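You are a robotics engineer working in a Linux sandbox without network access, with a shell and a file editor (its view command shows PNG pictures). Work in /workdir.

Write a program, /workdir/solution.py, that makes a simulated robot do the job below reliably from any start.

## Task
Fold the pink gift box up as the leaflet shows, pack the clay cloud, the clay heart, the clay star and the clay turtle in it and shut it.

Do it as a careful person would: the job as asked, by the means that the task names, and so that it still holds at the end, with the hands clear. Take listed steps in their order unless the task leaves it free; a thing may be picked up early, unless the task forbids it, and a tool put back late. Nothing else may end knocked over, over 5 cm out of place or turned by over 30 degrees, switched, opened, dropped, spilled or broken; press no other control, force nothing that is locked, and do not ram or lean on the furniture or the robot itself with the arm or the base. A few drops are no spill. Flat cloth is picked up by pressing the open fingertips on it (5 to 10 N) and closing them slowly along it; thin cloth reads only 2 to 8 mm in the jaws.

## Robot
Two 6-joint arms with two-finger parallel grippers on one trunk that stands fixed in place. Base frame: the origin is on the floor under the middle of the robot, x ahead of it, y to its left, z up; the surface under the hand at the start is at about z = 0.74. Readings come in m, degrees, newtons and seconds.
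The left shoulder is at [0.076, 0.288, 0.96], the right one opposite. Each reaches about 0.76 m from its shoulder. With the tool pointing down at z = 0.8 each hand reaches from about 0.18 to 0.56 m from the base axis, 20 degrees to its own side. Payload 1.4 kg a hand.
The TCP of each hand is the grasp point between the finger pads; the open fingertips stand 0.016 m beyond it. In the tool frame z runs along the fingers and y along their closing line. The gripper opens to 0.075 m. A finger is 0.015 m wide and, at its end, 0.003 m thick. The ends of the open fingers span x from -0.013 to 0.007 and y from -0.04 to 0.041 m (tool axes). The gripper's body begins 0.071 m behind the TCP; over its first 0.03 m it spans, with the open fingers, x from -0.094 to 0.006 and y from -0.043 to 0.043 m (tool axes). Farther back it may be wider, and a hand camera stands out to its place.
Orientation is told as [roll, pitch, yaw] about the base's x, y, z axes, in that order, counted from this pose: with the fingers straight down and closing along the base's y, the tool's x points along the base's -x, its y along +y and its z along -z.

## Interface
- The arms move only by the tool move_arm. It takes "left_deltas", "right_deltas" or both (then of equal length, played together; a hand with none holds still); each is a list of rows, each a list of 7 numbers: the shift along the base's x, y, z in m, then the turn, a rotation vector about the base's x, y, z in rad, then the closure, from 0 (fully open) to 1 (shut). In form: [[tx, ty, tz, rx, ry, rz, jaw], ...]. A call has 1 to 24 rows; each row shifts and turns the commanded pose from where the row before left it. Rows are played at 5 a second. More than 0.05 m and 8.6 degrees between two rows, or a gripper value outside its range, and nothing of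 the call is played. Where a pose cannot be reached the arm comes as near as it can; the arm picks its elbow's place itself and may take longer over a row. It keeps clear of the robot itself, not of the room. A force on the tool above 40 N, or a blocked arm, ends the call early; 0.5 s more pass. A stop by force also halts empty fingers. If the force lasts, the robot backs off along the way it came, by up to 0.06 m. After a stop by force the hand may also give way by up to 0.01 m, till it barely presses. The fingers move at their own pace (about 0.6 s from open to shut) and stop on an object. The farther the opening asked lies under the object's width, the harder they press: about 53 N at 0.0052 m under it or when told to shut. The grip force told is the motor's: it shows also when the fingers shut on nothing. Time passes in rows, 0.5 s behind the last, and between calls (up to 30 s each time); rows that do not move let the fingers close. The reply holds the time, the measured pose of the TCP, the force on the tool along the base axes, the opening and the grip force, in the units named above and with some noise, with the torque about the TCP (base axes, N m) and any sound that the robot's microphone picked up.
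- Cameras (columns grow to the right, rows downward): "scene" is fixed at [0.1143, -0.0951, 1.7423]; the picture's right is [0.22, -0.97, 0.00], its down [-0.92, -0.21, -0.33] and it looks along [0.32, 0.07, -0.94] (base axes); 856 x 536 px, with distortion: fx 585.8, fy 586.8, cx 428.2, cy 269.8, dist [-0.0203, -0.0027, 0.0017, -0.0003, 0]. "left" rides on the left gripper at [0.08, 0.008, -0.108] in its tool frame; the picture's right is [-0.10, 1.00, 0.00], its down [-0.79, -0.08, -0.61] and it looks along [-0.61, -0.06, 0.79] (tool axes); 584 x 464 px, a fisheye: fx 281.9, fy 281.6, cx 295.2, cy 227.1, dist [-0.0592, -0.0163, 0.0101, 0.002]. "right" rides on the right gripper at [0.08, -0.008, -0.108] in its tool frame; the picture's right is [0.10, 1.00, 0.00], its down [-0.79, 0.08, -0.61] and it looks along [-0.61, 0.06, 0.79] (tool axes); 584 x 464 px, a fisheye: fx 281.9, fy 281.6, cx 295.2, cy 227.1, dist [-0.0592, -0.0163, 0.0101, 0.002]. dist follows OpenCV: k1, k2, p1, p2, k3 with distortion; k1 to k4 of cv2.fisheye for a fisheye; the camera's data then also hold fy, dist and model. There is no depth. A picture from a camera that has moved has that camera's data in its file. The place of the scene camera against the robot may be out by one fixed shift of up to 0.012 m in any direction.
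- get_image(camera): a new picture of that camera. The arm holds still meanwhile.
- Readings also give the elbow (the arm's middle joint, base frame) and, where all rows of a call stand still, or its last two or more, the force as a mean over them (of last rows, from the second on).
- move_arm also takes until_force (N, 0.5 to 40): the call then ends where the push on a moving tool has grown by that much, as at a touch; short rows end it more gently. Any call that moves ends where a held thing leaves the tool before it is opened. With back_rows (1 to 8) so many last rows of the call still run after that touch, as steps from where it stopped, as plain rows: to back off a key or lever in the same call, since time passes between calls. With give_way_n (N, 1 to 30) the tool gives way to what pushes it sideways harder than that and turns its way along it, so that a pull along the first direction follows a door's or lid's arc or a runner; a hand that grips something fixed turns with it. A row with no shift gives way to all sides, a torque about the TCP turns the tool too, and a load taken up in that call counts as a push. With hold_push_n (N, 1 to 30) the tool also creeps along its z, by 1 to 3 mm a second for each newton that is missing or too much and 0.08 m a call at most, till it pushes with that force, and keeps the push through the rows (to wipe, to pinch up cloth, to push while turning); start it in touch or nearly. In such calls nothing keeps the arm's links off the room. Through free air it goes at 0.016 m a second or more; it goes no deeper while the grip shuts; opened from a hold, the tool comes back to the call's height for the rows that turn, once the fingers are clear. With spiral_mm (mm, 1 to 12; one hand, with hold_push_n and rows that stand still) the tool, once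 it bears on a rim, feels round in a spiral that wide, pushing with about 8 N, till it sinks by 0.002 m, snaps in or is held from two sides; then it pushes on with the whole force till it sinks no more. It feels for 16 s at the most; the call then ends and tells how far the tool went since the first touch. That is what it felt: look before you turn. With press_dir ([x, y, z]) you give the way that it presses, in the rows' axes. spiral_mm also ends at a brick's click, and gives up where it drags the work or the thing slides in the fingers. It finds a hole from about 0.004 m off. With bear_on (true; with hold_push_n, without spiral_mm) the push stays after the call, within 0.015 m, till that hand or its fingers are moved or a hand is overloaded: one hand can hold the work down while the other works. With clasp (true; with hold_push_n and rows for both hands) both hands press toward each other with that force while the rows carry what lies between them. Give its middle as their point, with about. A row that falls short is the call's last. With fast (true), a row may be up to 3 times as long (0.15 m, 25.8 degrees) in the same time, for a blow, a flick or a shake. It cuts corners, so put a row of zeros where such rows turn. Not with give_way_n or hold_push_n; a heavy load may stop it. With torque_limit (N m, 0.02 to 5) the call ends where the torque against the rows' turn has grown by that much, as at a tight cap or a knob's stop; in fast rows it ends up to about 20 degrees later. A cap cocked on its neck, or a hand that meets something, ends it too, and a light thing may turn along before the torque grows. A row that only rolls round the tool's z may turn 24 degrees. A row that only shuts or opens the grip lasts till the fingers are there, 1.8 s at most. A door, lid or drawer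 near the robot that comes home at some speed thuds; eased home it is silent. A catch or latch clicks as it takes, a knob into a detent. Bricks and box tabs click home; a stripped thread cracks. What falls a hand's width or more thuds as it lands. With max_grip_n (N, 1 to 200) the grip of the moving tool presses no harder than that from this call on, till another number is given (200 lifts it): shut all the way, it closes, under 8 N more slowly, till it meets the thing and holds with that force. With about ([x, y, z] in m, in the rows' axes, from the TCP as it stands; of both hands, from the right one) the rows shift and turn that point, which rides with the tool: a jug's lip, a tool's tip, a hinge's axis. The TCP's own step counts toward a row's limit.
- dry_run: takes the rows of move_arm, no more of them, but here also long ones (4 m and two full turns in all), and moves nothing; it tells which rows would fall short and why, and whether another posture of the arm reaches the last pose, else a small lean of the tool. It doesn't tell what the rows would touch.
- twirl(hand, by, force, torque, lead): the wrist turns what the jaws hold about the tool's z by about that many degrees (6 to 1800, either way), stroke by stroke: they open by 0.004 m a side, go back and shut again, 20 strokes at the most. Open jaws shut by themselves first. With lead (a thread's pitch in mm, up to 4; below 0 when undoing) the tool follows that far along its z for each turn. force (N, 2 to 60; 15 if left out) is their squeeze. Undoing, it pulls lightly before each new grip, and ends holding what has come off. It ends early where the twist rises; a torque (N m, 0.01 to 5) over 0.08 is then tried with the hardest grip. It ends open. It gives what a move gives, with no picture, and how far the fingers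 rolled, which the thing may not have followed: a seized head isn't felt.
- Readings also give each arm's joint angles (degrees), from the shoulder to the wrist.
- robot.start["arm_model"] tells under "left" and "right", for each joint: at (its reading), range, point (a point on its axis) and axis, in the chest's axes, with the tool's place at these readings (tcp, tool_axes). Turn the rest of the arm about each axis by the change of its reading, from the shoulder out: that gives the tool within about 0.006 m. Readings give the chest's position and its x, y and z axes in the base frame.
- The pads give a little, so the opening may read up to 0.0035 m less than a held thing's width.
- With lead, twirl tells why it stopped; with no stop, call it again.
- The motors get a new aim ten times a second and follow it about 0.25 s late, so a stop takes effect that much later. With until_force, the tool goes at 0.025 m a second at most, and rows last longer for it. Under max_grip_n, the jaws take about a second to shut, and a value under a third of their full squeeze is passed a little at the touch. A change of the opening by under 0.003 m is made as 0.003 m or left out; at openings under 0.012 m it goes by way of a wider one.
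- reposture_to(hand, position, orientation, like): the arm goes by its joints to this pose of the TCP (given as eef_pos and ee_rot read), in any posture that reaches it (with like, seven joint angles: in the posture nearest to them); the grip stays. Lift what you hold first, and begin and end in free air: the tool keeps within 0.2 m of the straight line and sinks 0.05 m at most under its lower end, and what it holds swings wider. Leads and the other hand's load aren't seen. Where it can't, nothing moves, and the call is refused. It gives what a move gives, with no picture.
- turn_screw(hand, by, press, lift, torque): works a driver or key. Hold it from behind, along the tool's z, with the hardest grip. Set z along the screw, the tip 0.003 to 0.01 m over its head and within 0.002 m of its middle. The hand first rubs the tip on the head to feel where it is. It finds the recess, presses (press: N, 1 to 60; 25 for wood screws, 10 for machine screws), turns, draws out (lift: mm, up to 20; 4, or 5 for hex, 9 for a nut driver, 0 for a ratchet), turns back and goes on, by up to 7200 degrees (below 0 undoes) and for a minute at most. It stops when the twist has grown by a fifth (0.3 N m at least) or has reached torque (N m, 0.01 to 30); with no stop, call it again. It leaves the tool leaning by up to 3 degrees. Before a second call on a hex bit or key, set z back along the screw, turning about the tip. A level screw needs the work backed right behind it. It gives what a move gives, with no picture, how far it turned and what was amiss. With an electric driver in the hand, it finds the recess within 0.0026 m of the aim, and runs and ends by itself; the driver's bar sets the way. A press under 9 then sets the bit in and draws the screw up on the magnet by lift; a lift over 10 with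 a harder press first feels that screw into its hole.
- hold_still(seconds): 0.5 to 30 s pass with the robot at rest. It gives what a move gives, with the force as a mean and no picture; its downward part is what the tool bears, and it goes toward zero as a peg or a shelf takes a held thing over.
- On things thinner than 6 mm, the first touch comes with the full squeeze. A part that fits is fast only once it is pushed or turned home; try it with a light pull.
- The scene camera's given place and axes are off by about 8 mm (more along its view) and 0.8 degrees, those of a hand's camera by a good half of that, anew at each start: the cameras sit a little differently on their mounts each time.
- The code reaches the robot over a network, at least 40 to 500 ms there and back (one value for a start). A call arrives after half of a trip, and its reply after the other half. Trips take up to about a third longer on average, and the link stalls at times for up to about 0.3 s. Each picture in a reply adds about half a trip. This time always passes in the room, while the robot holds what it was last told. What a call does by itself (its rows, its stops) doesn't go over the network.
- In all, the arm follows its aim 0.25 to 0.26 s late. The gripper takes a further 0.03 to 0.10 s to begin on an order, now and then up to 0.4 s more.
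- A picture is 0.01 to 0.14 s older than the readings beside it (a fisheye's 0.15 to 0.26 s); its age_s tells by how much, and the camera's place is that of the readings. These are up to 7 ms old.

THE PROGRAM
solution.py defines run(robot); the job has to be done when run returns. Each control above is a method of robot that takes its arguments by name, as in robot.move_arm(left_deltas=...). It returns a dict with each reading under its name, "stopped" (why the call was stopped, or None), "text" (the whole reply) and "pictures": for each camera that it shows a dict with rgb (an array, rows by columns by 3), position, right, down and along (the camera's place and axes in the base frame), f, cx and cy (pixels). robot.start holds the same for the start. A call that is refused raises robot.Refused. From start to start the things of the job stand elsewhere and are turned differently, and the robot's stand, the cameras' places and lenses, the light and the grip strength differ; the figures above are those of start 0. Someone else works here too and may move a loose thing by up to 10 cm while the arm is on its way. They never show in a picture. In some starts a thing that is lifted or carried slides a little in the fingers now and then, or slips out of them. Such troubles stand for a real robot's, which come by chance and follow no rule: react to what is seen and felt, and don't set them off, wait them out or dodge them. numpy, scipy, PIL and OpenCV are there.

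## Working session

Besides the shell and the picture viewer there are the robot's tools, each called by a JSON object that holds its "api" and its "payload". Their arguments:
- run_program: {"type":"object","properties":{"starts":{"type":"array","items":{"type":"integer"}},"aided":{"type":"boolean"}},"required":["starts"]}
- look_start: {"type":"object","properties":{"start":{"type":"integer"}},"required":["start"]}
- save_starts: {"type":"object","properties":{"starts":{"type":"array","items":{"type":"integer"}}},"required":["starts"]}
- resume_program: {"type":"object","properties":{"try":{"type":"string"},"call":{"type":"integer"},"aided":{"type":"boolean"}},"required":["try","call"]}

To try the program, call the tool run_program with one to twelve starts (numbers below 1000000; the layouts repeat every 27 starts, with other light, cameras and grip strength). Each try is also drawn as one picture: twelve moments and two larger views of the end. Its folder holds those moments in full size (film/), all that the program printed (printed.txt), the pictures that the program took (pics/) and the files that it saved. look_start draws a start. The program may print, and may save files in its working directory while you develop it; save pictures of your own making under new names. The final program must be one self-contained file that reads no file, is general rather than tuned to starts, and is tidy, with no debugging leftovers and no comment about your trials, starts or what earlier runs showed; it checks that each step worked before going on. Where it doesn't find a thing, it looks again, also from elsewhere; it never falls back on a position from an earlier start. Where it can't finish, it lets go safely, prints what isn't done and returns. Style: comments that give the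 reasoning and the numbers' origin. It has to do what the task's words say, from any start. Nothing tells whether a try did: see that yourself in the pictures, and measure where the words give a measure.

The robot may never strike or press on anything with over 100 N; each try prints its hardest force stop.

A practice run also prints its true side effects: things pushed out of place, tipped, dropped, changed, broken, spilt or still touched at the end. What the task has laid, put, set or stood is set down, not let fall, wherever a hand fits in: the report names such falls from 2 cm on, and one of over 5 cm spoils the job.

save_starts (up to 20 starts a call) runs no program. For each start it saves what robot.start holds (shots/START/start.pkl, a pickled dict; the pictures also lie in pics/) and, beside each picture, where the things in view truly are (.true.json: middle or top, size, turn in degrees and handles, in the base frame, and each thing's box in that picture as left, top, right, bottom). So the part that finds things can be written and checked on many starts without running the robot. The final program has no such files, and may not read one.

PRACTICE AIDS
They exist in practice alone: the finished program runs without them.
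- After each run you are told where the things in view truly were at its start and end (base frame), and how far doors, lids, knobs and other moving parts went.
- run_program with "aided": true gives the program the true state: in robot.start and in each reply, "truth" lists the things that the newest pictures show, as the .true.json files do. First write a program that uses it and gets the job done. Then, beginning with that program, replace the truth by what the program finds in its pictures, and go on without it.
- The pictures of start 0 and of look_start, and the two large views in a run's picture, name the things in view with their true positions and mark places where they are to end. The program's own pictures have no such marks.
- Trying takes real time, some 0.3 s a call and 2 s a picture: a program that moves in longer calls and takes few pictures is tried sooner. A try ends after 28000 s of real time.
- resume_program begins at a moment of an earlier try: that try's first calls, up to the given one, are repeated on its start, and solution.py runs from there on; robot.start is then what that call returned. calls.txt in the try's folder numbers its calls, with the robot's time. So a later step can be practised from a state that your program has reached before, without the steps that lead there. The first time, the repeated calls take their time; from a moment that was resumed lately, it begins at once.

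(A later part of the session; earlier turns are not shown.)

```bash
cd /workdir && cat src/d_sight.py
```

```text
# ---------------------------------------------------------------------------
# Seeing. One Kalman filter holds the card's place and creases together with
# the errors of the arms' readings and of the cameras' places. It is fed with
# the edges of the pink card, which each picture is searched for near where
# the filter expects them.
# ---------------------------------------------------------------------------
PLACE, CREASES = slice(0, 3), slice(3, 17)
TILT = slice(59, 62)  # a hand that holds the light card may lift and tip it a little
# For each hand: lasting errors of the joints, errors of this posture only, and the camera's mount.
ERRORS = {"left": slice(17, 35), "right": slice(35, 53), "scene": slice(53, 59)}
POSTURE = np.radians([0.12, 0.15, 0.15, 0.35, 0.35, 0.35])
HAND_SPREAD = [*np.radians([1.8, 1.2, 1.2, 3.3, 3, 3]), *POSTURE, *[0.0013] * 3, *[0.006] * 3]
SPREAD = np.array([0.015, 0.015, 0.07, *[0.004] * 14, *HAND_SPREAD * 2, *[0.008] * 3, *[0.014] * 3, *[1e-4] * 3])
FIGURES = ("cloud", "heart", "star", "turtle")
FIGURE_HEIGHT = 0.018
TABLE_HUE = np.array([0.1, 0, -0.1])  # log of its colours over green; the cameras' casts add up to 0.08
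EDGE_ON = 0.1  # sine of the angle under which a panel is too thin to show its colour
# Where creases may have come to rest when their step went wrong; those that are worked together are tried together.
RESTS = {("front", "rim", "inner"): [(0, 0, 0), (22, 0, 0), (45, 0, 0), (45, 30, 20), (55, 60, 55), (90, 85, 95)],
         ("back", "lid"): [(0, 0), (18, 0), (35, 0), (50, 0), (20, 45), (45, 25), (45, 50), (70, 70), (88, 90)]}
RESTS |= {(name,): [-8, 15, 40, 65, 88] for name in FOLDS if name not in sum(RESTS, ())}
TRAY = [name for name in FOLDS if name.endswith(("side", "front ear", "front", "rim", "inner"))]  # square once locked


def lineage(name):
    return [name] + lineage(PANELS[name].parent) if name else []


CARRIED_BY = np.array([[fold in lineage(name) for fold in FOLDS] for name in NAMES])


def sample(image, pixels, outside):
    return cv2.remap(image.astype("float32"), pixels.astype("float32"), None, cv2.INTER_LINEAR, borderValue=outside)


def balanced(rgb):
    """Takes a camera's colour cast out: most of what is light and nearly grey is the table, whose hue is known."""
    light = rgb[::4, ::4].reshape(-1, 3) + 4
    light = light[light.max(1) > 0.5 * np.percentile(light, 88)]
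    hues = np.log(light / light[:, 1:2]) - TABLE_HUE
    plain = hues[(np.abs(hues) < 0.15).all(1)]
    return rgb * np.exp(-np.median(plain, 0), dtype="float32") if len(plain) > 500 else rgb


def twists(axes, pivots):
    """For turns about these axes: the turn, and the speed of the point at the origin."""
    return np.hstack([axes, np.cross(pivots, axes)])


class Picture(View):
    """A picture sorted into pink, unknown (the robot is in the way) and the rest."""

    def __init__(self, picture, arm, blockers):
        super().__init__(picture)
        self.arm, self.joints = arm, arm and arm.joints
        self.errors = ERRORS[arm.name if arm else "scene"]
        rgb = balanced(cv2.GaussianBlur(self.rgb.astype("float32"), (0, 0), 0.8))
        self.magenta = rgb @ np.float32([1, -2, 1])
        red, green, blue = np.moveaxis(np.log(rgb + 4), -1, 0)
        # In log colour, red + blue - 2 green is 0.39 on the card and 0 on the table; blue - red is 0.22 on the cloud.
        vivid = np.ptp(rgb, axis=-1) > 14
        self.colours = {"heart": vivid & (red - green > 0.95), "star": vivid & (green - blue > 0.65) & (red > green),
                        "turtle": vivid & (green - red > 0.2) & (green - blue > 0.2),
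                        "cloud": (rgb[..., 2] - rgb[..., 0] > 7) & (blue - red > 0.1) & (green - blue < 0.1)}
        self.pink = vivid & (red + blue - 2 * green > 0.22) & (red - green > 0.18) & ~self.colours["heart"]
        self.bright = bright = rgb.max(-1)
        coloured = self.pink | np.any(list(self.colours.values()), 0)
        self.dark = (bright < 0.36 * np.percentile(bright, 88)) & ~coloured
        arms, near = np.zeros((2, *bright.shape), "uint8")
        for *place, radius in moved(blockers, inverse(self.frame)):
            if place[2] > 0.03:
                scale = self.focal[0] / (norm(place) if self.fisheye else place[2])
                centre = tuple(map(int, self.project(np.array(place))))
                for mask, more in ((arms, 0.012), (near, 0.05)):
                    cv2.circle(mask, centre, int((radius + more) * scale), 1, -1)
        # Deep shadow is as dark as the robot, which in a hand's picture fills the part from the fingertips down.
        near[int(self.project(apply(inverse(arm.mount), TIP))[1]) - 35 if arm else 0:] = 1
        border = ndimage.binary_dilation(ndimage.binary_opening(bright < 8, iterations=3), iterations=6)
        self.unknown = self.dark & (near > 0) | (arms > 0) & ~coloured | border

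    def fingertips(self, expected):
        """The pixels of the two open fingertips: the top of the black that rises from below."""
        found = []
        for centre in expected:
            steps = np.arange(-30, 30, 0.25)
            patch = sample(self.rgb[..., 0], centre + np.stack(np.meshgrid(steps, steps), -1), 0)
            parts = ndimage.label(patch < np.percentile(patch, [2, 70]).mean())[0]
            rows, columns = np.nonzero(parts == np.bincount(parts[-1], parts[-1] > 0).argmax())
            found.append(centre + [steps[columns[rows < rows.min() + 8]].mean(), steps[rows.min()]])
        return np.array(found)


class Edges:
    """Where a picture should show pink card end: against the room, or at a cut edge, which shows grey."""

    def __init__(self, card, camera, picture):
        eye, frames = camera[:3, 3], card.onto[EDGE_PANEL]
        face = CARD * (apply(card.into, eye)[EDGE_PANEL, 2] > CARD / 2)
        local = EDGE_POINT + np.where(EDGE_CUT, face, CARD / 2)[:, None] * UP
        points = np.einsum("nij,nj->ni", frames[:, :3, :3], local) + frames[:, :3, 3]
        normals = np.einsum("nij,nj->ni", frames[:, :3, :3], EDGE_NORMAL)
        rays, far = unit(points - eye), norm(points - eye)
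        tangents = np.cross(frames[:, :3, 2], normals)
        across = unit(np.cross(tangents, rays))
        across *= np.sign(dot(across, normals))[:, None]
        points = points + across * (CARD / 2 * ~EDGE_CUT)[:, None]  # a crease is round

        def pixels(points):
            return picture.project(apply(inverse(camera), points))

        centres = pixels(points)
        outward = unit(pixels(points + 1e-4 * tangents) - centres + 1e-9)[:, ::-1] * [1, -1]
        scale = dot(pixels(points + 1e-4 * across) - centres, outward) / 1e-4  # pixels for each m
        outward, scale = outward * np.sign(scale)[:, None], np.abs(scale) + 1e-6
        aside = across * (0.003 + 2.5 / scale.clip(100))[:, None]
        inside, outside = card.ranges(eye, points - aside), card.ranges(eye, points + aside)
        grey = CARD * np.maximum(0, -dot(normals, rays)) * EDGE_CUT * scale
        facing = np.abs(dot(frames[:, :3, 2], rays))
        shown = ((card.ranges(eye, points) > 1 - 0.004 / far) & ((outside == np.inf) | (grey > 1.6))
                 & ((inside < np.inf) | (facing < EDGE_ON) & (grey > 1.6))
                 & ((points - eye) @ camera[:3, 2] > 0.25 * far)
                 & (centres > 2).all(1) & (centres < np.array(picture.pink.shape[::-1]) - 3).all(1))
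        self.picture, self.panels, self.free = picture, EDGE_PANEL[shown], outside[shown] == np.inf
        self.centres, self.outward, self.scale, self.grey = centres[shown], outward[shown], scale[shown], grey[shown]
        self.facing = facing[shown]
        self.levers = np.hstack([np.cross(points, across), across])[shown] * self.scale[:, None]

    def along(self, image, steps, outside=0):
        return sample(image, self.centres[:, None] + steps[..., None] * self.outward[:, None], outside)

    def find(self, widths):
        """For each point, how many pixels farther out the likeliest end of pink lies; nan if there is none."""
        picture, most = self.picture, int(2.5 * widths.max()) + 2
        steps = np.arange(-most, most + 1.0)
        drop = self.along(picture.magenta, steps - 1) - self.along(picture.magenta, steps + 1)
        share = drop / np.maximum(self.along(picture.magenta, steps - 2.5), 15)
        beyond = steps + self.grey[:, None] + 4
        fits = ((drop >= np.maximum(np.roll(drop, 1, 1), np.roll(drop, -1, 1))) & (share > 0.2)
                & (self.along(picture.pink, steps - 2.5) > 0.6) & (self.along(picture.unknown, beyond, 1) < 0.4)
                & ((self.along(picture.pink, beyond) < 0.4) | ~self.free[:, None]))
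        # A panel seen edge-on shows no colour; it is a dark line, which can be told only against a light ground.
        rise = self.along(picture.bright, beyond - 3) - self.along(picture.bright, beyond - 5)
        darker = rise / np.maximum(self.along(picture.bright, beyond), 15)
        line = ((rise >= np.maximum(np.roll(rise, 1, 1), np.roll(rise, -1, 1))) & (darker > 0.15)
                & (self.along(picture.pink | picture.unknown, beyond, 1) < 0.4)
                & (self.along(picture.unknown, beyond - 9) < 0.4))
        edge_on = (self.facing < EDGE_ON) & self.free
        drop, share, fits = np.where(edge_on[:, None], [rise, darker, line], [drop, share, fits])
        scores = fits * np.minimum(share, 0.45) * np.exp(-0.5 * (steps / widths[:, None]) ** 2)
        rows, best = np.arange(len(scores)), scores[:, 1:-1].argmax(1) + 1
        before, peak, after = (drop[rows, best + k] for k in (-1, 0, 1))
        fine = np.clip(0.5 * (before - after) / (before - 2 * peak + after - 1e-6), -0.5, 0.5)
        return np.where(scores[rows, best] > 0.01, steps[best] + fine, np.nan)

    def verdict(self):
        """How many points the picture bears out, and how many it belies."""
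        slack = 2.5 + 0.0015 * self.scale
        steps = np.column_stack([-slack, slack + self.grey + 1])
        pink = self.along(self.picture.pink, steps) > 0.5
        known = self.along(self.picture.unknown, steps, 1) < 0.5
        met = np.abs(self.find(np.full(len(slack), 2.5))) < slack
        wrong = known[:, 0] & ~pink[:, 0] & (self.facing > 0.2) | self.free & pink[:, 1]
        lineless = ~self.free & pink.all(1) & (self.grey > 2.5)
        return met.sum(), (wrong & ~met).sum() + 0.5 * (lineless & ~met).sum()


class Figure:
    """A clay figure as seen: its middle, the ground that it covers around that, and how unsure its place is."""
    radius = 0.024

    def __init__(self, place, ground, spread):
        self.place, self.ground, self.spread = place, ground, spread

    def awkwardness(self, yaw):
        """For jaws that close across this yaw: it is best to take it where it is narrow and its flanks are parallel."""
        along, across = (self.ground @ about(UP, yaw))[:, :2].T
        widths = [np.ptp(across[np.abs(along - middle) < 0.004]) if (np.abs(along - middle) < 0.004).any() else 0
                  for middle in (-0.005, 0.005)]
        return (max(widths) + abs(widths[0] - widths[1])) / 0.1


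class Fit(collections.namedtuple("Fit", "right wrong state covariance")):
    """A state of the filter, and how many points of the card's edges the pictures bear out and belie."""

    @property
    def score(self):
        return self.right - 2 * self.wrong

    @property
    def good(self):
        return self.wrong <= 0.14 * self.right + 2

    @property
    def fair(self):
        """Panels seen edge-on belie some points even at their true place."""
        return self.wrong <= 0.33 * self.right + 4


class Sight(Rig):
    def __init__(self, robot):
        super().__init__(robot)
        self.state, self.covariance = np.zeros(len(SPREAD)), np.diag(SPREAD ** 2)
        self.card = None
        self.figures = {}
        self.missing = set(FIGURES)  # not yet seen, or gone from where they were
        self.taken = set()  # names of the figures that are in a hand or packed, and not looked for
        self.leaflet = None
        self.room = [-np.inf, 0.45]  # y of the walls; one may stand at the left, where the arm's foot needs this much
        self.holder = None  # how a hand holds the card by a wall, if one does

    @property
    def locked(self):
        """Whether the inner wall's tabs have gone into the floor."""
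        return "click" in self.heard

    @staticmethod
    def card_of(state, flat=False):
        height, *tilt = state[TILT] * (not flat)
        frame = pose(turn([*tilt, 0]) @ about(UP, np.degrees(state[2])), [*state[:2], TABLE + height])
        return Card(frame, dict(zip(FOLDS, np.degrees(state[CREASES]))))

    def camera(self, picture, state=None):
        """The camera's true pose, and how it moves with each of its errors."""
        errors = (self.state if state is None else state)[picture.errors]
        if picture.arm:
            chain = picture.arm.chain
            tool, points, axes = chain.forward(picture.joints + errors[:6] + errors[6:12])
            moves = [twists(axes, np.array([chain.foot, *points, points[3]]))] * 2
            # The fingertips are seen, so the camera's mount can only be turned about them.
            pivot, mount = tool @ shift(TIP), shift(-TIP) @ picture.arm.mount
        else:
            pivot, mount, moves = picture.frame, np.eye(4), []
        axes = pivot[:3, :3].T
        moves += [np.hstack([0 * axes, axes]), twists(axes, pivot[:3, 3])]
        return pivot @ pose(turn(errors[-3:]), errors[-6:-3]) @ mount, np.vstack(moves)

    def fit(self, picture, mean, covariance):
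        """Iterated Kalman update; the search for edges narrows from round to round."""
        state, prior = mean.copy(), np.linalg.inv(covariance)
        for number in range(10):
            card, (camera, moves) = self.card_of(state), self.camera(picture, state)
            edges = Edges(card, camera, picture)
            if len(edges.panels) < 5:
                return Fit(0, 0, mean, covariance)
            hinges = np.array([card.axes(name) for name in FOLDS])
            slopes = np.zeros((len(edges.panels), len(state)))
            shifts, turns = edges.levers[:, 3:], edges.levers @ twists(np.eye(3), card.frame[:3, 3]).T
            slopes[:, PLACE] = np.column_stack([shifts[:, :2], turns[:, 2]])
            slopes[:, TILT] = np.column_stack([shifts[:, 2], turns[:, :2]])
            slopes[:, CREASES] = edges.levers @ twists(-hinges[:, :3, 1], hinges[:, :3, 3]).T * CARRIED_BY[edges.panels]
            slopes[:, picture.errors] = -edges.levers @ moves.T
            widths = np.clip(np.sqrt(dot(slopes @ covariance, slopes)).clip(max=22) * 1.3 * 0.68 ** number, 1.6, None)
            misses = edges.find(widths)
            found, misses, step = np.isfinite(misses), np.nan_to_num(misses), 0 * state
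            # Neighbouring points share their errors, so each counts as three times as unsure as it is.
            noise = 9 * (0.6 ** 2 + (0.0006 * edges.scale) ** 2) + widths ** 2
            for _ in range(4):
< truncated lines 260-272 >
... covariance = self.reset(picture.errors.start + np.arange(6, 12), 0, POSTURE, state, covariance)
            fits.append(self.fit(picture, state, covariance))
            if fits[-1].fair:
                state, covariance = fits[-1][2:]
        return Fit(sum(fit.right for fit in fits), sum(fit.wrong for fit in fits), state, covariance)

    def reset(self, index, value, spread, state=None, covariance=None):
        """The filter's state with some of its parts known anew."""
        state = (self.state if state is None else state).copy()
        covariance = (self.covariance if covariance is None else covariance).copy()
        index = np.arange(len(state))[index]
        covariance[index], covariance[:, index] = 0, 0
        state[index], covariance[index, index] = value, np.square(spread)
        return state, covariance

    def seeds(self, pictures, around, far, turned):
        """The few places within this distance and turn that put most of the card on pink."""
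        shape = Card(np.eye(4), self.card.angles if self.card else None)
        points = np.vstack([apply(shape.frames[name], 0.8 * panel.rim[::2] + 0.2 * panel.rim.mean(0))
                            for name, panel in PANELS.items()])
        steps = np.linspace(-far, far, 25)
        places = around + np.array(list(itertools.product(steps, steps, np.arange(-turned, turned + 1, 6))))
        scores, ground = np.zeros(len(places)), np.zeros((200, 200), "uint8")
        for name, panel in PANELS.items():
            corners = apply(shape.frames[name], panel.rim)[:, :2] / 0.004 + 100
            cv2.fillConvexPoly(ground, cv2.convexHull(corners.astype("int32")), 1)
        for picture in pictures:
            worth = cv2.GaussianBlur(np.where(picture.pink, 1.0, -1.5 * ~picture.unknown), (0, 0), 4)
            pink = self.on_table(picture, np.argwhere(picture.pink)[::1 + picture.pink.sum() // 100, ::-1])[0]
            for part in np.array_split(np.arange(len(places)), 1 + len(places) // 3000):
                frames = place_at(*places[part].T)
                hits = sample(worth, picture.project(apply(inverse(self.camera(picture)[0]) @ frames, points)), 0)
                if self.card and turned > 90 and len(pink):
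                    # A card that is partly hidden fits on pink in many ways, but only one leaves no pink over.
                    scores[part] += sample(ground, apply(inverse(frames), pink)[..., :2] / 0.004 + 100, 0).mean(1)
                    hits = np.minimum(hits, 0.1)
                scores[part] += hits.mean(1)
        found = []
        for _ in range(3):
            found.append(places[scores.argmax()])
            scores[norm((places - found[-1]) / [0.03, 0.03, 15]) < 1] = -np.inf
        return [place * [1, 1, np.pi / 180] for place in found]

    def study(self, pictures, far=0.12, turned=30):
        """Fits the card to pictures; tells whether it is there as believed, or within this distance and turn."""
        state, covariance = self.reset(TILT, 0, [0.005, 0.05, 0.05] if self.holder else 1e-4)
        best = self.fit_creases(pictures, state, covariance)
        if not best.good:
            looser = np.zeros(len(state))
            looser[PLACE], looser[CREASES] = [0.008, 0.008, 0.05], np.radians(4 + 4 * (np.abs(state[CREASES]) > 0.1))
            looser[[CREASES.start + FOLDS.index(name) for name in TRAY if self.locked]] = 0
            looser[TILT] = np.array([0.008, 0.1, 0.1]) * bool(self.holder)
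            back = np.radians(7) * np.eye(len(state))[CREASES.start + FOLDS.index("back")]
            for sign in (0, 1, -1) if self.card.angles["back"] > 12 else [0]:
                fit = self.fit_creases(pictures, state + sign * back, covariance + np.diag(looser ** 2))
                best = fit if fit.score > best.score + 10 else best
        if not best.good:
            for seed in self.seeds(pictures, flat_place(self.card.frame), far, turned):
                fit = self.fit_creases(pictures, *self.reset(PLACE, seed, [0.012, 0.012, 0.07], state, covariance))
                if fit.fair and fit.right > (45 if fit.good else 250) and fit.score > best.score + 25:
                    best = fit
        if best.fair:
            self.adopt(best)
        return best.fair

    def adopt(self, fit):
        self.state, self.covariance = fit[2:]
        self.card = self.card_of(self.state, flat=True)
        for arm in self.arms:
            arm.offsets = self.state[ERRORS[arm.name]][:12].reshape(2, 6).sum(0)

    def fit_creases(self, pictures, *prior):
        """Creases that are all but unknown are tried at each of their likely rests."""
        best = self.fit_all(pictures, *prior)
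        for names, rests in RESTS.items():
            index = [CREASES.start + FOLDS.index(name) for name in names]
            if prior[1][index, index].max() > np.radians(20) ** 2:
                fits = [self.fit_all(pictures, *self.reset(index, np.radians(rest), 0.2, *prior)) for rest in rests]
                scores = [fit.score for fit in fits]
                if np.ptp(scores) > 12 and max(scores) > best.score + 10:
                    best = fits[np.argmax(scores)]
                    prior = self.reset(index, best.state[index], 0.15, *prior)
        return best

    def believe(self, card, spread=0.003, loose=(), doubt=7):
        """After a deed the card should be like this, give or take this far, and some degrees in changed creases."""
        self.state[PLACE] = flat_place(card.frame) * [1, 1, np.pi / 180]
        self.covariance[PLACE, PLACE] += np.diag([1, 1, 60]) * spread ** 2
        for index, name in enumerate(FOLDS, CREASES.start):
            if self.locked and name in TRAY:
                play = 2 if name in ("rim", "inner") else 0.5
                self.state, self.covariance = self.reset([index], np.pi / 2, np.radians(play))
            elif name in loose or abs(card.angles[name] - self.card.angles[name]) > 0.5:
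                self.state, self.covariance = self.reset([index], np.radians(card.angles[name]), np.radians(doubt))
            elif max(card.angles.values()) > 10:
                # The lid's own weight and the least touch shift where the back wall rests.
                self.covariance[index, index] += np.radians(2.5 if name == "back" else 0.7) ** 2
        self.card = self.card_of(self.state, flat=True)

    def picture(self, arm, picture=None):
        name = arm.name if arm else "scene"
        if picture is None:
            if arm:
                self.wait(0.5)  # a hand's picture is a quarter of a second old
            picture = self.robot.get_image(camera=name)["pictures"][name]
        return Picture(picture, arm, np.vstack([other.balls() for other in self.arms if other is not arm]))

    def look(self, arm, strict=True):
        """Looks with a hand's camera, or with the scene's; gives the names of the figures seen."""
        picture = self.picture(arm)
        self.believe(self.card, 0.001)
        found, seen = self.study([picture]), self.spot_figures(picture)
        if strict and not found:
            raise Trouble("the card does not look as it should")
        return seen

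    def mount_camera(self, arm, pictures):
        """Shifts the camera's mount till the open fingertips are where the pictures show them."""
        tips = TIP + np.array([[0.006, side * (arm.opening / 2 + 0.0025), 0] for side in (1, -1)])
        expected = pictures[0].project(apply(inverse(arm.mount), tips))
        pixels = np.median([picture.fingertips(expected) for picture in pictures], 0)
        rays = pictures[0].rays(pixels) @ arm.mount[:3, :3].T
        across = np.eye(3) - rays[:, :, None] * rays[:, None]
        place = np.linalg.solve(across.sum(0), np.einsum("kij,kj->i", across, tips))
        if norm(place - arm.mount[:3, 3]) < 0.025:
            arm.mount = pose(arm.mount[:3, :3], place)

    def find_blank(self, pictures):
        """Searches the table for the flat blank, and learns the arms' errors from its known cut."""
        fits, seeds = [], []
        for x, y, heading in self.seeds(pictures[:3], np.array([0.4, 0, 0]), 0.24, 177):
            # Turned end for end about a point 0.07 m toward the lid, the blank covers nearly the same ground.
            seeds += [(x, y, heading), (x + 0.14 * np.cos(heading), y + 0.14 * np.sin(heading), heading + np.pi)]
        for seed in seeds:
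            seed = *seed[:2], (seed[2] + np.pi) % (2 * np.pi) - np.pi
            fits.append(self.fit_all(pictures, self.reset(PLACE, seed, 0, 0 * SPREAD)[0], np.diag(SPREAD ** 2)))
            if fits[-1].wrong < 0.08 * fits[-1].right:
                break
        best = max(fits, key=lambda fit: fit.score)
        if not best.good or best.score < 300:
            raise Trouble("the flat blank is not to be seen")
        self.adopt(best)

    def on_table(self, picture, pixels):
        """Where these pixels lie at half a figure's height, how far away, and their rays."""
        camera = self.camera(picture)[0]
        rays = picture.rays(pixels) @ camera[:3, :3].T
        far = (TABLE + FIGURE_HEIGHT / 2 + 0.001 - camera[2, 3]) / np.minimum(rays[:, 2], -1e-3)
        return camera[:3, 3] + far[:, None] * rays, far, rays

    def spot_figures(self, picture):
        """Notes the figures that this picture shows better than they were known, or elsewhere; gives their names."""
        camera, seen = self.camera(picture)[0], []
        for name, mask in picture.colours.items():
            parts = ndimage.label(ndimage.binary_closing(mask, iterations=2))[0]
            sizes = np.bincount(parts.ravel())
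            for part in np.argsort(-sizes[1:])[:4] + 1 if name not in self.taken else ():
                blob = parts == part
                pixels = np.argwhere(blob)[:, ::-1]
                (place,), (far,), (ray,) = self.on_table(picture, [pixels.mean(0)])
                # From above a figure covers some 10 square cm, from the side 5.
                area = len(pixels) * (far / picture.focal[0]) ** 2
                if len(pixels) < 14 or not 2e-4 < area < 25e-4 or not (0.1 < place[0] < 0.9 and abs(place[1]) < 0.7):
                    continue
                # The lid's outside bears a print.
                if self.card.ranges(camera[:3, 3], place[None], ["lid"])[0] < 0.9:
                    continue
                ring = ndimage.binary_dilation(blob, iterations=4) & ~ndimage.binary_dilation(blob)
                at_border = blob[[0, -1]].any() or blob[:, [0, -1]].any()
                hidden = picture.dark[ring].mean() > 0.08 or area < 4.5e-4 or at_border
                spread = 0.001 + 0.012 * far / ray[2] ** 2 + 0.012 * hidden
                known = self.figures.get(name)
                if not known or spread < 1.3 * known.spread or norm(place - known.place) > 2 * (spread + known.spread):
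                    self.figures[name] = Figure(place, self.on_table(picture, pixels)[0] - place, spread)
                seen.append(name)
                self.missing.discard(name)
                break
        return seen

    def find_leaflet(self, pictures):
        """Triangulates its print, and gives those points. It stands like a tent, 0.4 m wide; it counts as a block."""
        sift, features, points = cv2.SIFT_create(contrastThreshold=0.02), [], [np.zeros((0, 3))]
        for picture in pictures:
            mask = ~ndimage.binary_dilation(ndimage.binary_opening(picture.unknown, iterations=3), iterations=5)
            spots, marks = sift.detectAndCompute(cv2.cvtColor(picture.rgb, cv2.COLOR_RGB2GRAY), mask.astype("uint8"))
            if len(spots) > 10:
                camera = self.camera(picture)[0]
                features.append((camera[:3, 3], picture.rays([spot.pt for spot in spots]) @ camera[:3, :3].T, marks))
        for (a, rays, marks), (b, others, more) in itertools.combinations(features, 2):
            # Only rays that lie in one plane with both cameras can meet.
            unlike = cdist(marks, more) + 1e4 * (np.abs(unit(np.cross(b - a, rays)) @ others.T) > 0.02)
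            first, second = np.sort(unlike, 1)[:, :2].T
            matched = (first < 0.7 * second) & (first < 230)
            rays, others = rays[matched], others[unlike.argmin(1)[matched]]
            normals = np.cross(rays, others)
            far = dot(np.cross(b - a, others), normals) / (dot(normals, normals) + 1e-12)
            points.append((a + far[:, None] * rays)[(far > 0.1) & (norm(normals) > 0.15)])
        points = np.vstack(points)
        points = points[((points > [0.36, -0.8, TABLE + 0.02]) & (points < [1.15, 0.8, TABLE + 0.3])).all(1)]
        chance, best = np.random.default_rng(0), np.zeros((0, 3))
        for _ in range(400 * (len(points) > 20)):
            a, b, c = points[chance.choice(len(points), 3, replace=False)]
            normal = unit(np.cross(b - a, c - a) + 1e-12)
            near = points[(np.abs((points - a) @ normal) < 0.012) & (norm(points - a) < 0.45)]
            if abs(normal[2]) < 0.6 and len(near) > len(best):
                best = near
        best = best[(cdist(best, best) < 0.05).sum(1) > 3]
        if len(best) < 20:
            return best[:0]
        normal = np.linalg.svd(best - best.mean(0), full_matrices=False)[2][2]
        normal *= -np.sign(normal[2])  # the board leans back
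        axes = np.array([unit(normal[:2]), unit(normal[1::-1] * [-1, 1])])
        foot = (best.mean(0) @ normal - TABLE * normal[2]) / norm(normal[:2])
        along = best[:, :2] @ axes[1]
        offsets = along - along[:, None]
        fitting = (offsets >= 0) & (offsets < 0.43)
        printed = fitting[fitting.sum(1).argmax()]
        low, high = along[printed].min(), along[printed].max()
        rim = max(0.015, 0.4 - (high - low))
        # What the print lacks of that width may be at either end, but not where a figure stands beside it.
        depths, beside = axes @ np.reshape([figure.place[:2] for figure in self.figures.values()], (-1, 2)).T
        beside, middle = beside[(depths > foot) & (depths < foot + 0.2)], (low + high) / 2
        first = max([low - rim, *beside[beside < middle - 0.1] + 0.055])
        last = min([high + rim, *beside[beside > middle + 0.1] - 0.055])
        self.leaflet = axes, np.array([[foot - 0.005, first], [foot + 0.2, last]])
        return best[printed]

    def from_room(self, points):
        """How far these points are from the wall and from the leaflet, which is 0.29 m high at most and leans back."""
        back = 0.2 * (points[..., 2] - TABLE)
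        if self.leaflet is None:
            beside = 0.52 + back - points[..., 0]  # till it is found, keep to the near half of the table
        else:
            axes, (low, high) = self.leaflet
            local = points[..., :2] @ axes.T - back[..., None] * [1, 0]
            beside = norm(np.maximum(np.maximum(low - local, local - high), 0))
        return np.min([np.maximum(beside, points[..., 2] - TABLE - 0.29),
                       points[..., 1] - self.room[0], self.room[1] - points[..., 1]], 0)
```

```bash
cd /workdir && python3 - <<'E'
import cv2,numpy as np
r='runs/075_start112/pics/'
names=['381_right','388_left','401_left','410_right','420_right','427_scene','430_left','434_right','440_left']
ims=[]
for n in names:
    im=cv2.imread(r+n+'.png'); im=cv2.resize(im,(520,400)); cv2.putText(im,n,(5,20),0,0.7,(0,255,255),2); ims.append(im)
cv2.imwrite('pics/a.jpg',np.vstack([np.hstack(ims[i:i+3]) for i in (0,3,6)]))
E
sed -n '350,420p' runs/075_start112/calls.txt | tr '\n' ';'
```

```text
350 799.0 s move_arm;351 800.0 s hold_still;352 800.1 s get_image;353 803.3 s dry_run;354 804.2 s move_arm;355 805.8 s move_arm;356 807.2 s move_arm;357 811.5 s move_arm;358 816.2 s move_arm;359 817.2 s hold_still;360 817.3 s get_image;361 819.0 s move_arm;362 821.4 s move_arm;363 824.7 s move_arm;364 827.9 s move_arm;365 828.7 s move_arm;366 830.2 s move_arm;367 831.6 s move_arm;368 834.9 s move_arm;369 836.0 s hold_still;370 836.0 s get_image;371 838.1 s move_arm;372 838.9 s move_arm;373 839.7 s move_arm;374 841.3 s move_arm;375 842.7 s move_arm;376 845.9 s move_arm;377 846.0 s get_image;378 857.7 s move_arm;379 858.8 s hold_still;380 858.9 s get_image;381 862.9 s move_arm;382 866.1 s move_arm;383 867.2 s hold_still;384 867.2 s get_image;385 870.6 s move_arm;386 900.6 s dry_run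;387 905.8 s move_arm;388 906.9 s hold_still;389 906.9 s get_image;390 913.4 s move_arm;391 914.2 s move_arm;392 915.9 s move_arm;393 917.2 s move_arm;394 918.0 s move_arm;395 922.8 s move_arm;396 922.8 s get_image;397 934.4 s move_arm;398 935.5 s hold_still;399 935.6 s get_image;400 939.6 s move_arm;401 942.9 s move_arm;402 944.0 s hold_still;403 944.0 s get_image;404 947.4 s move_arm;405 977.5 s dry_run;406 982.6 s move_arm;407 983.7 s hold_still;408 983.7 s get_image;409 989.9 s move_arm;410 990.7 s move_arm;411 992.3 s move_arm;412 994.0 s move_arm;413 994.8 s move_arm;414 999.6 s move_arm;415 999.6 s get_image;416 1011.2 s move_arm;417 1012.3 s hold_still;418 1012.4 s get_image;419 1016.4 s move_arm;420 1019.7 s move_arm;
```

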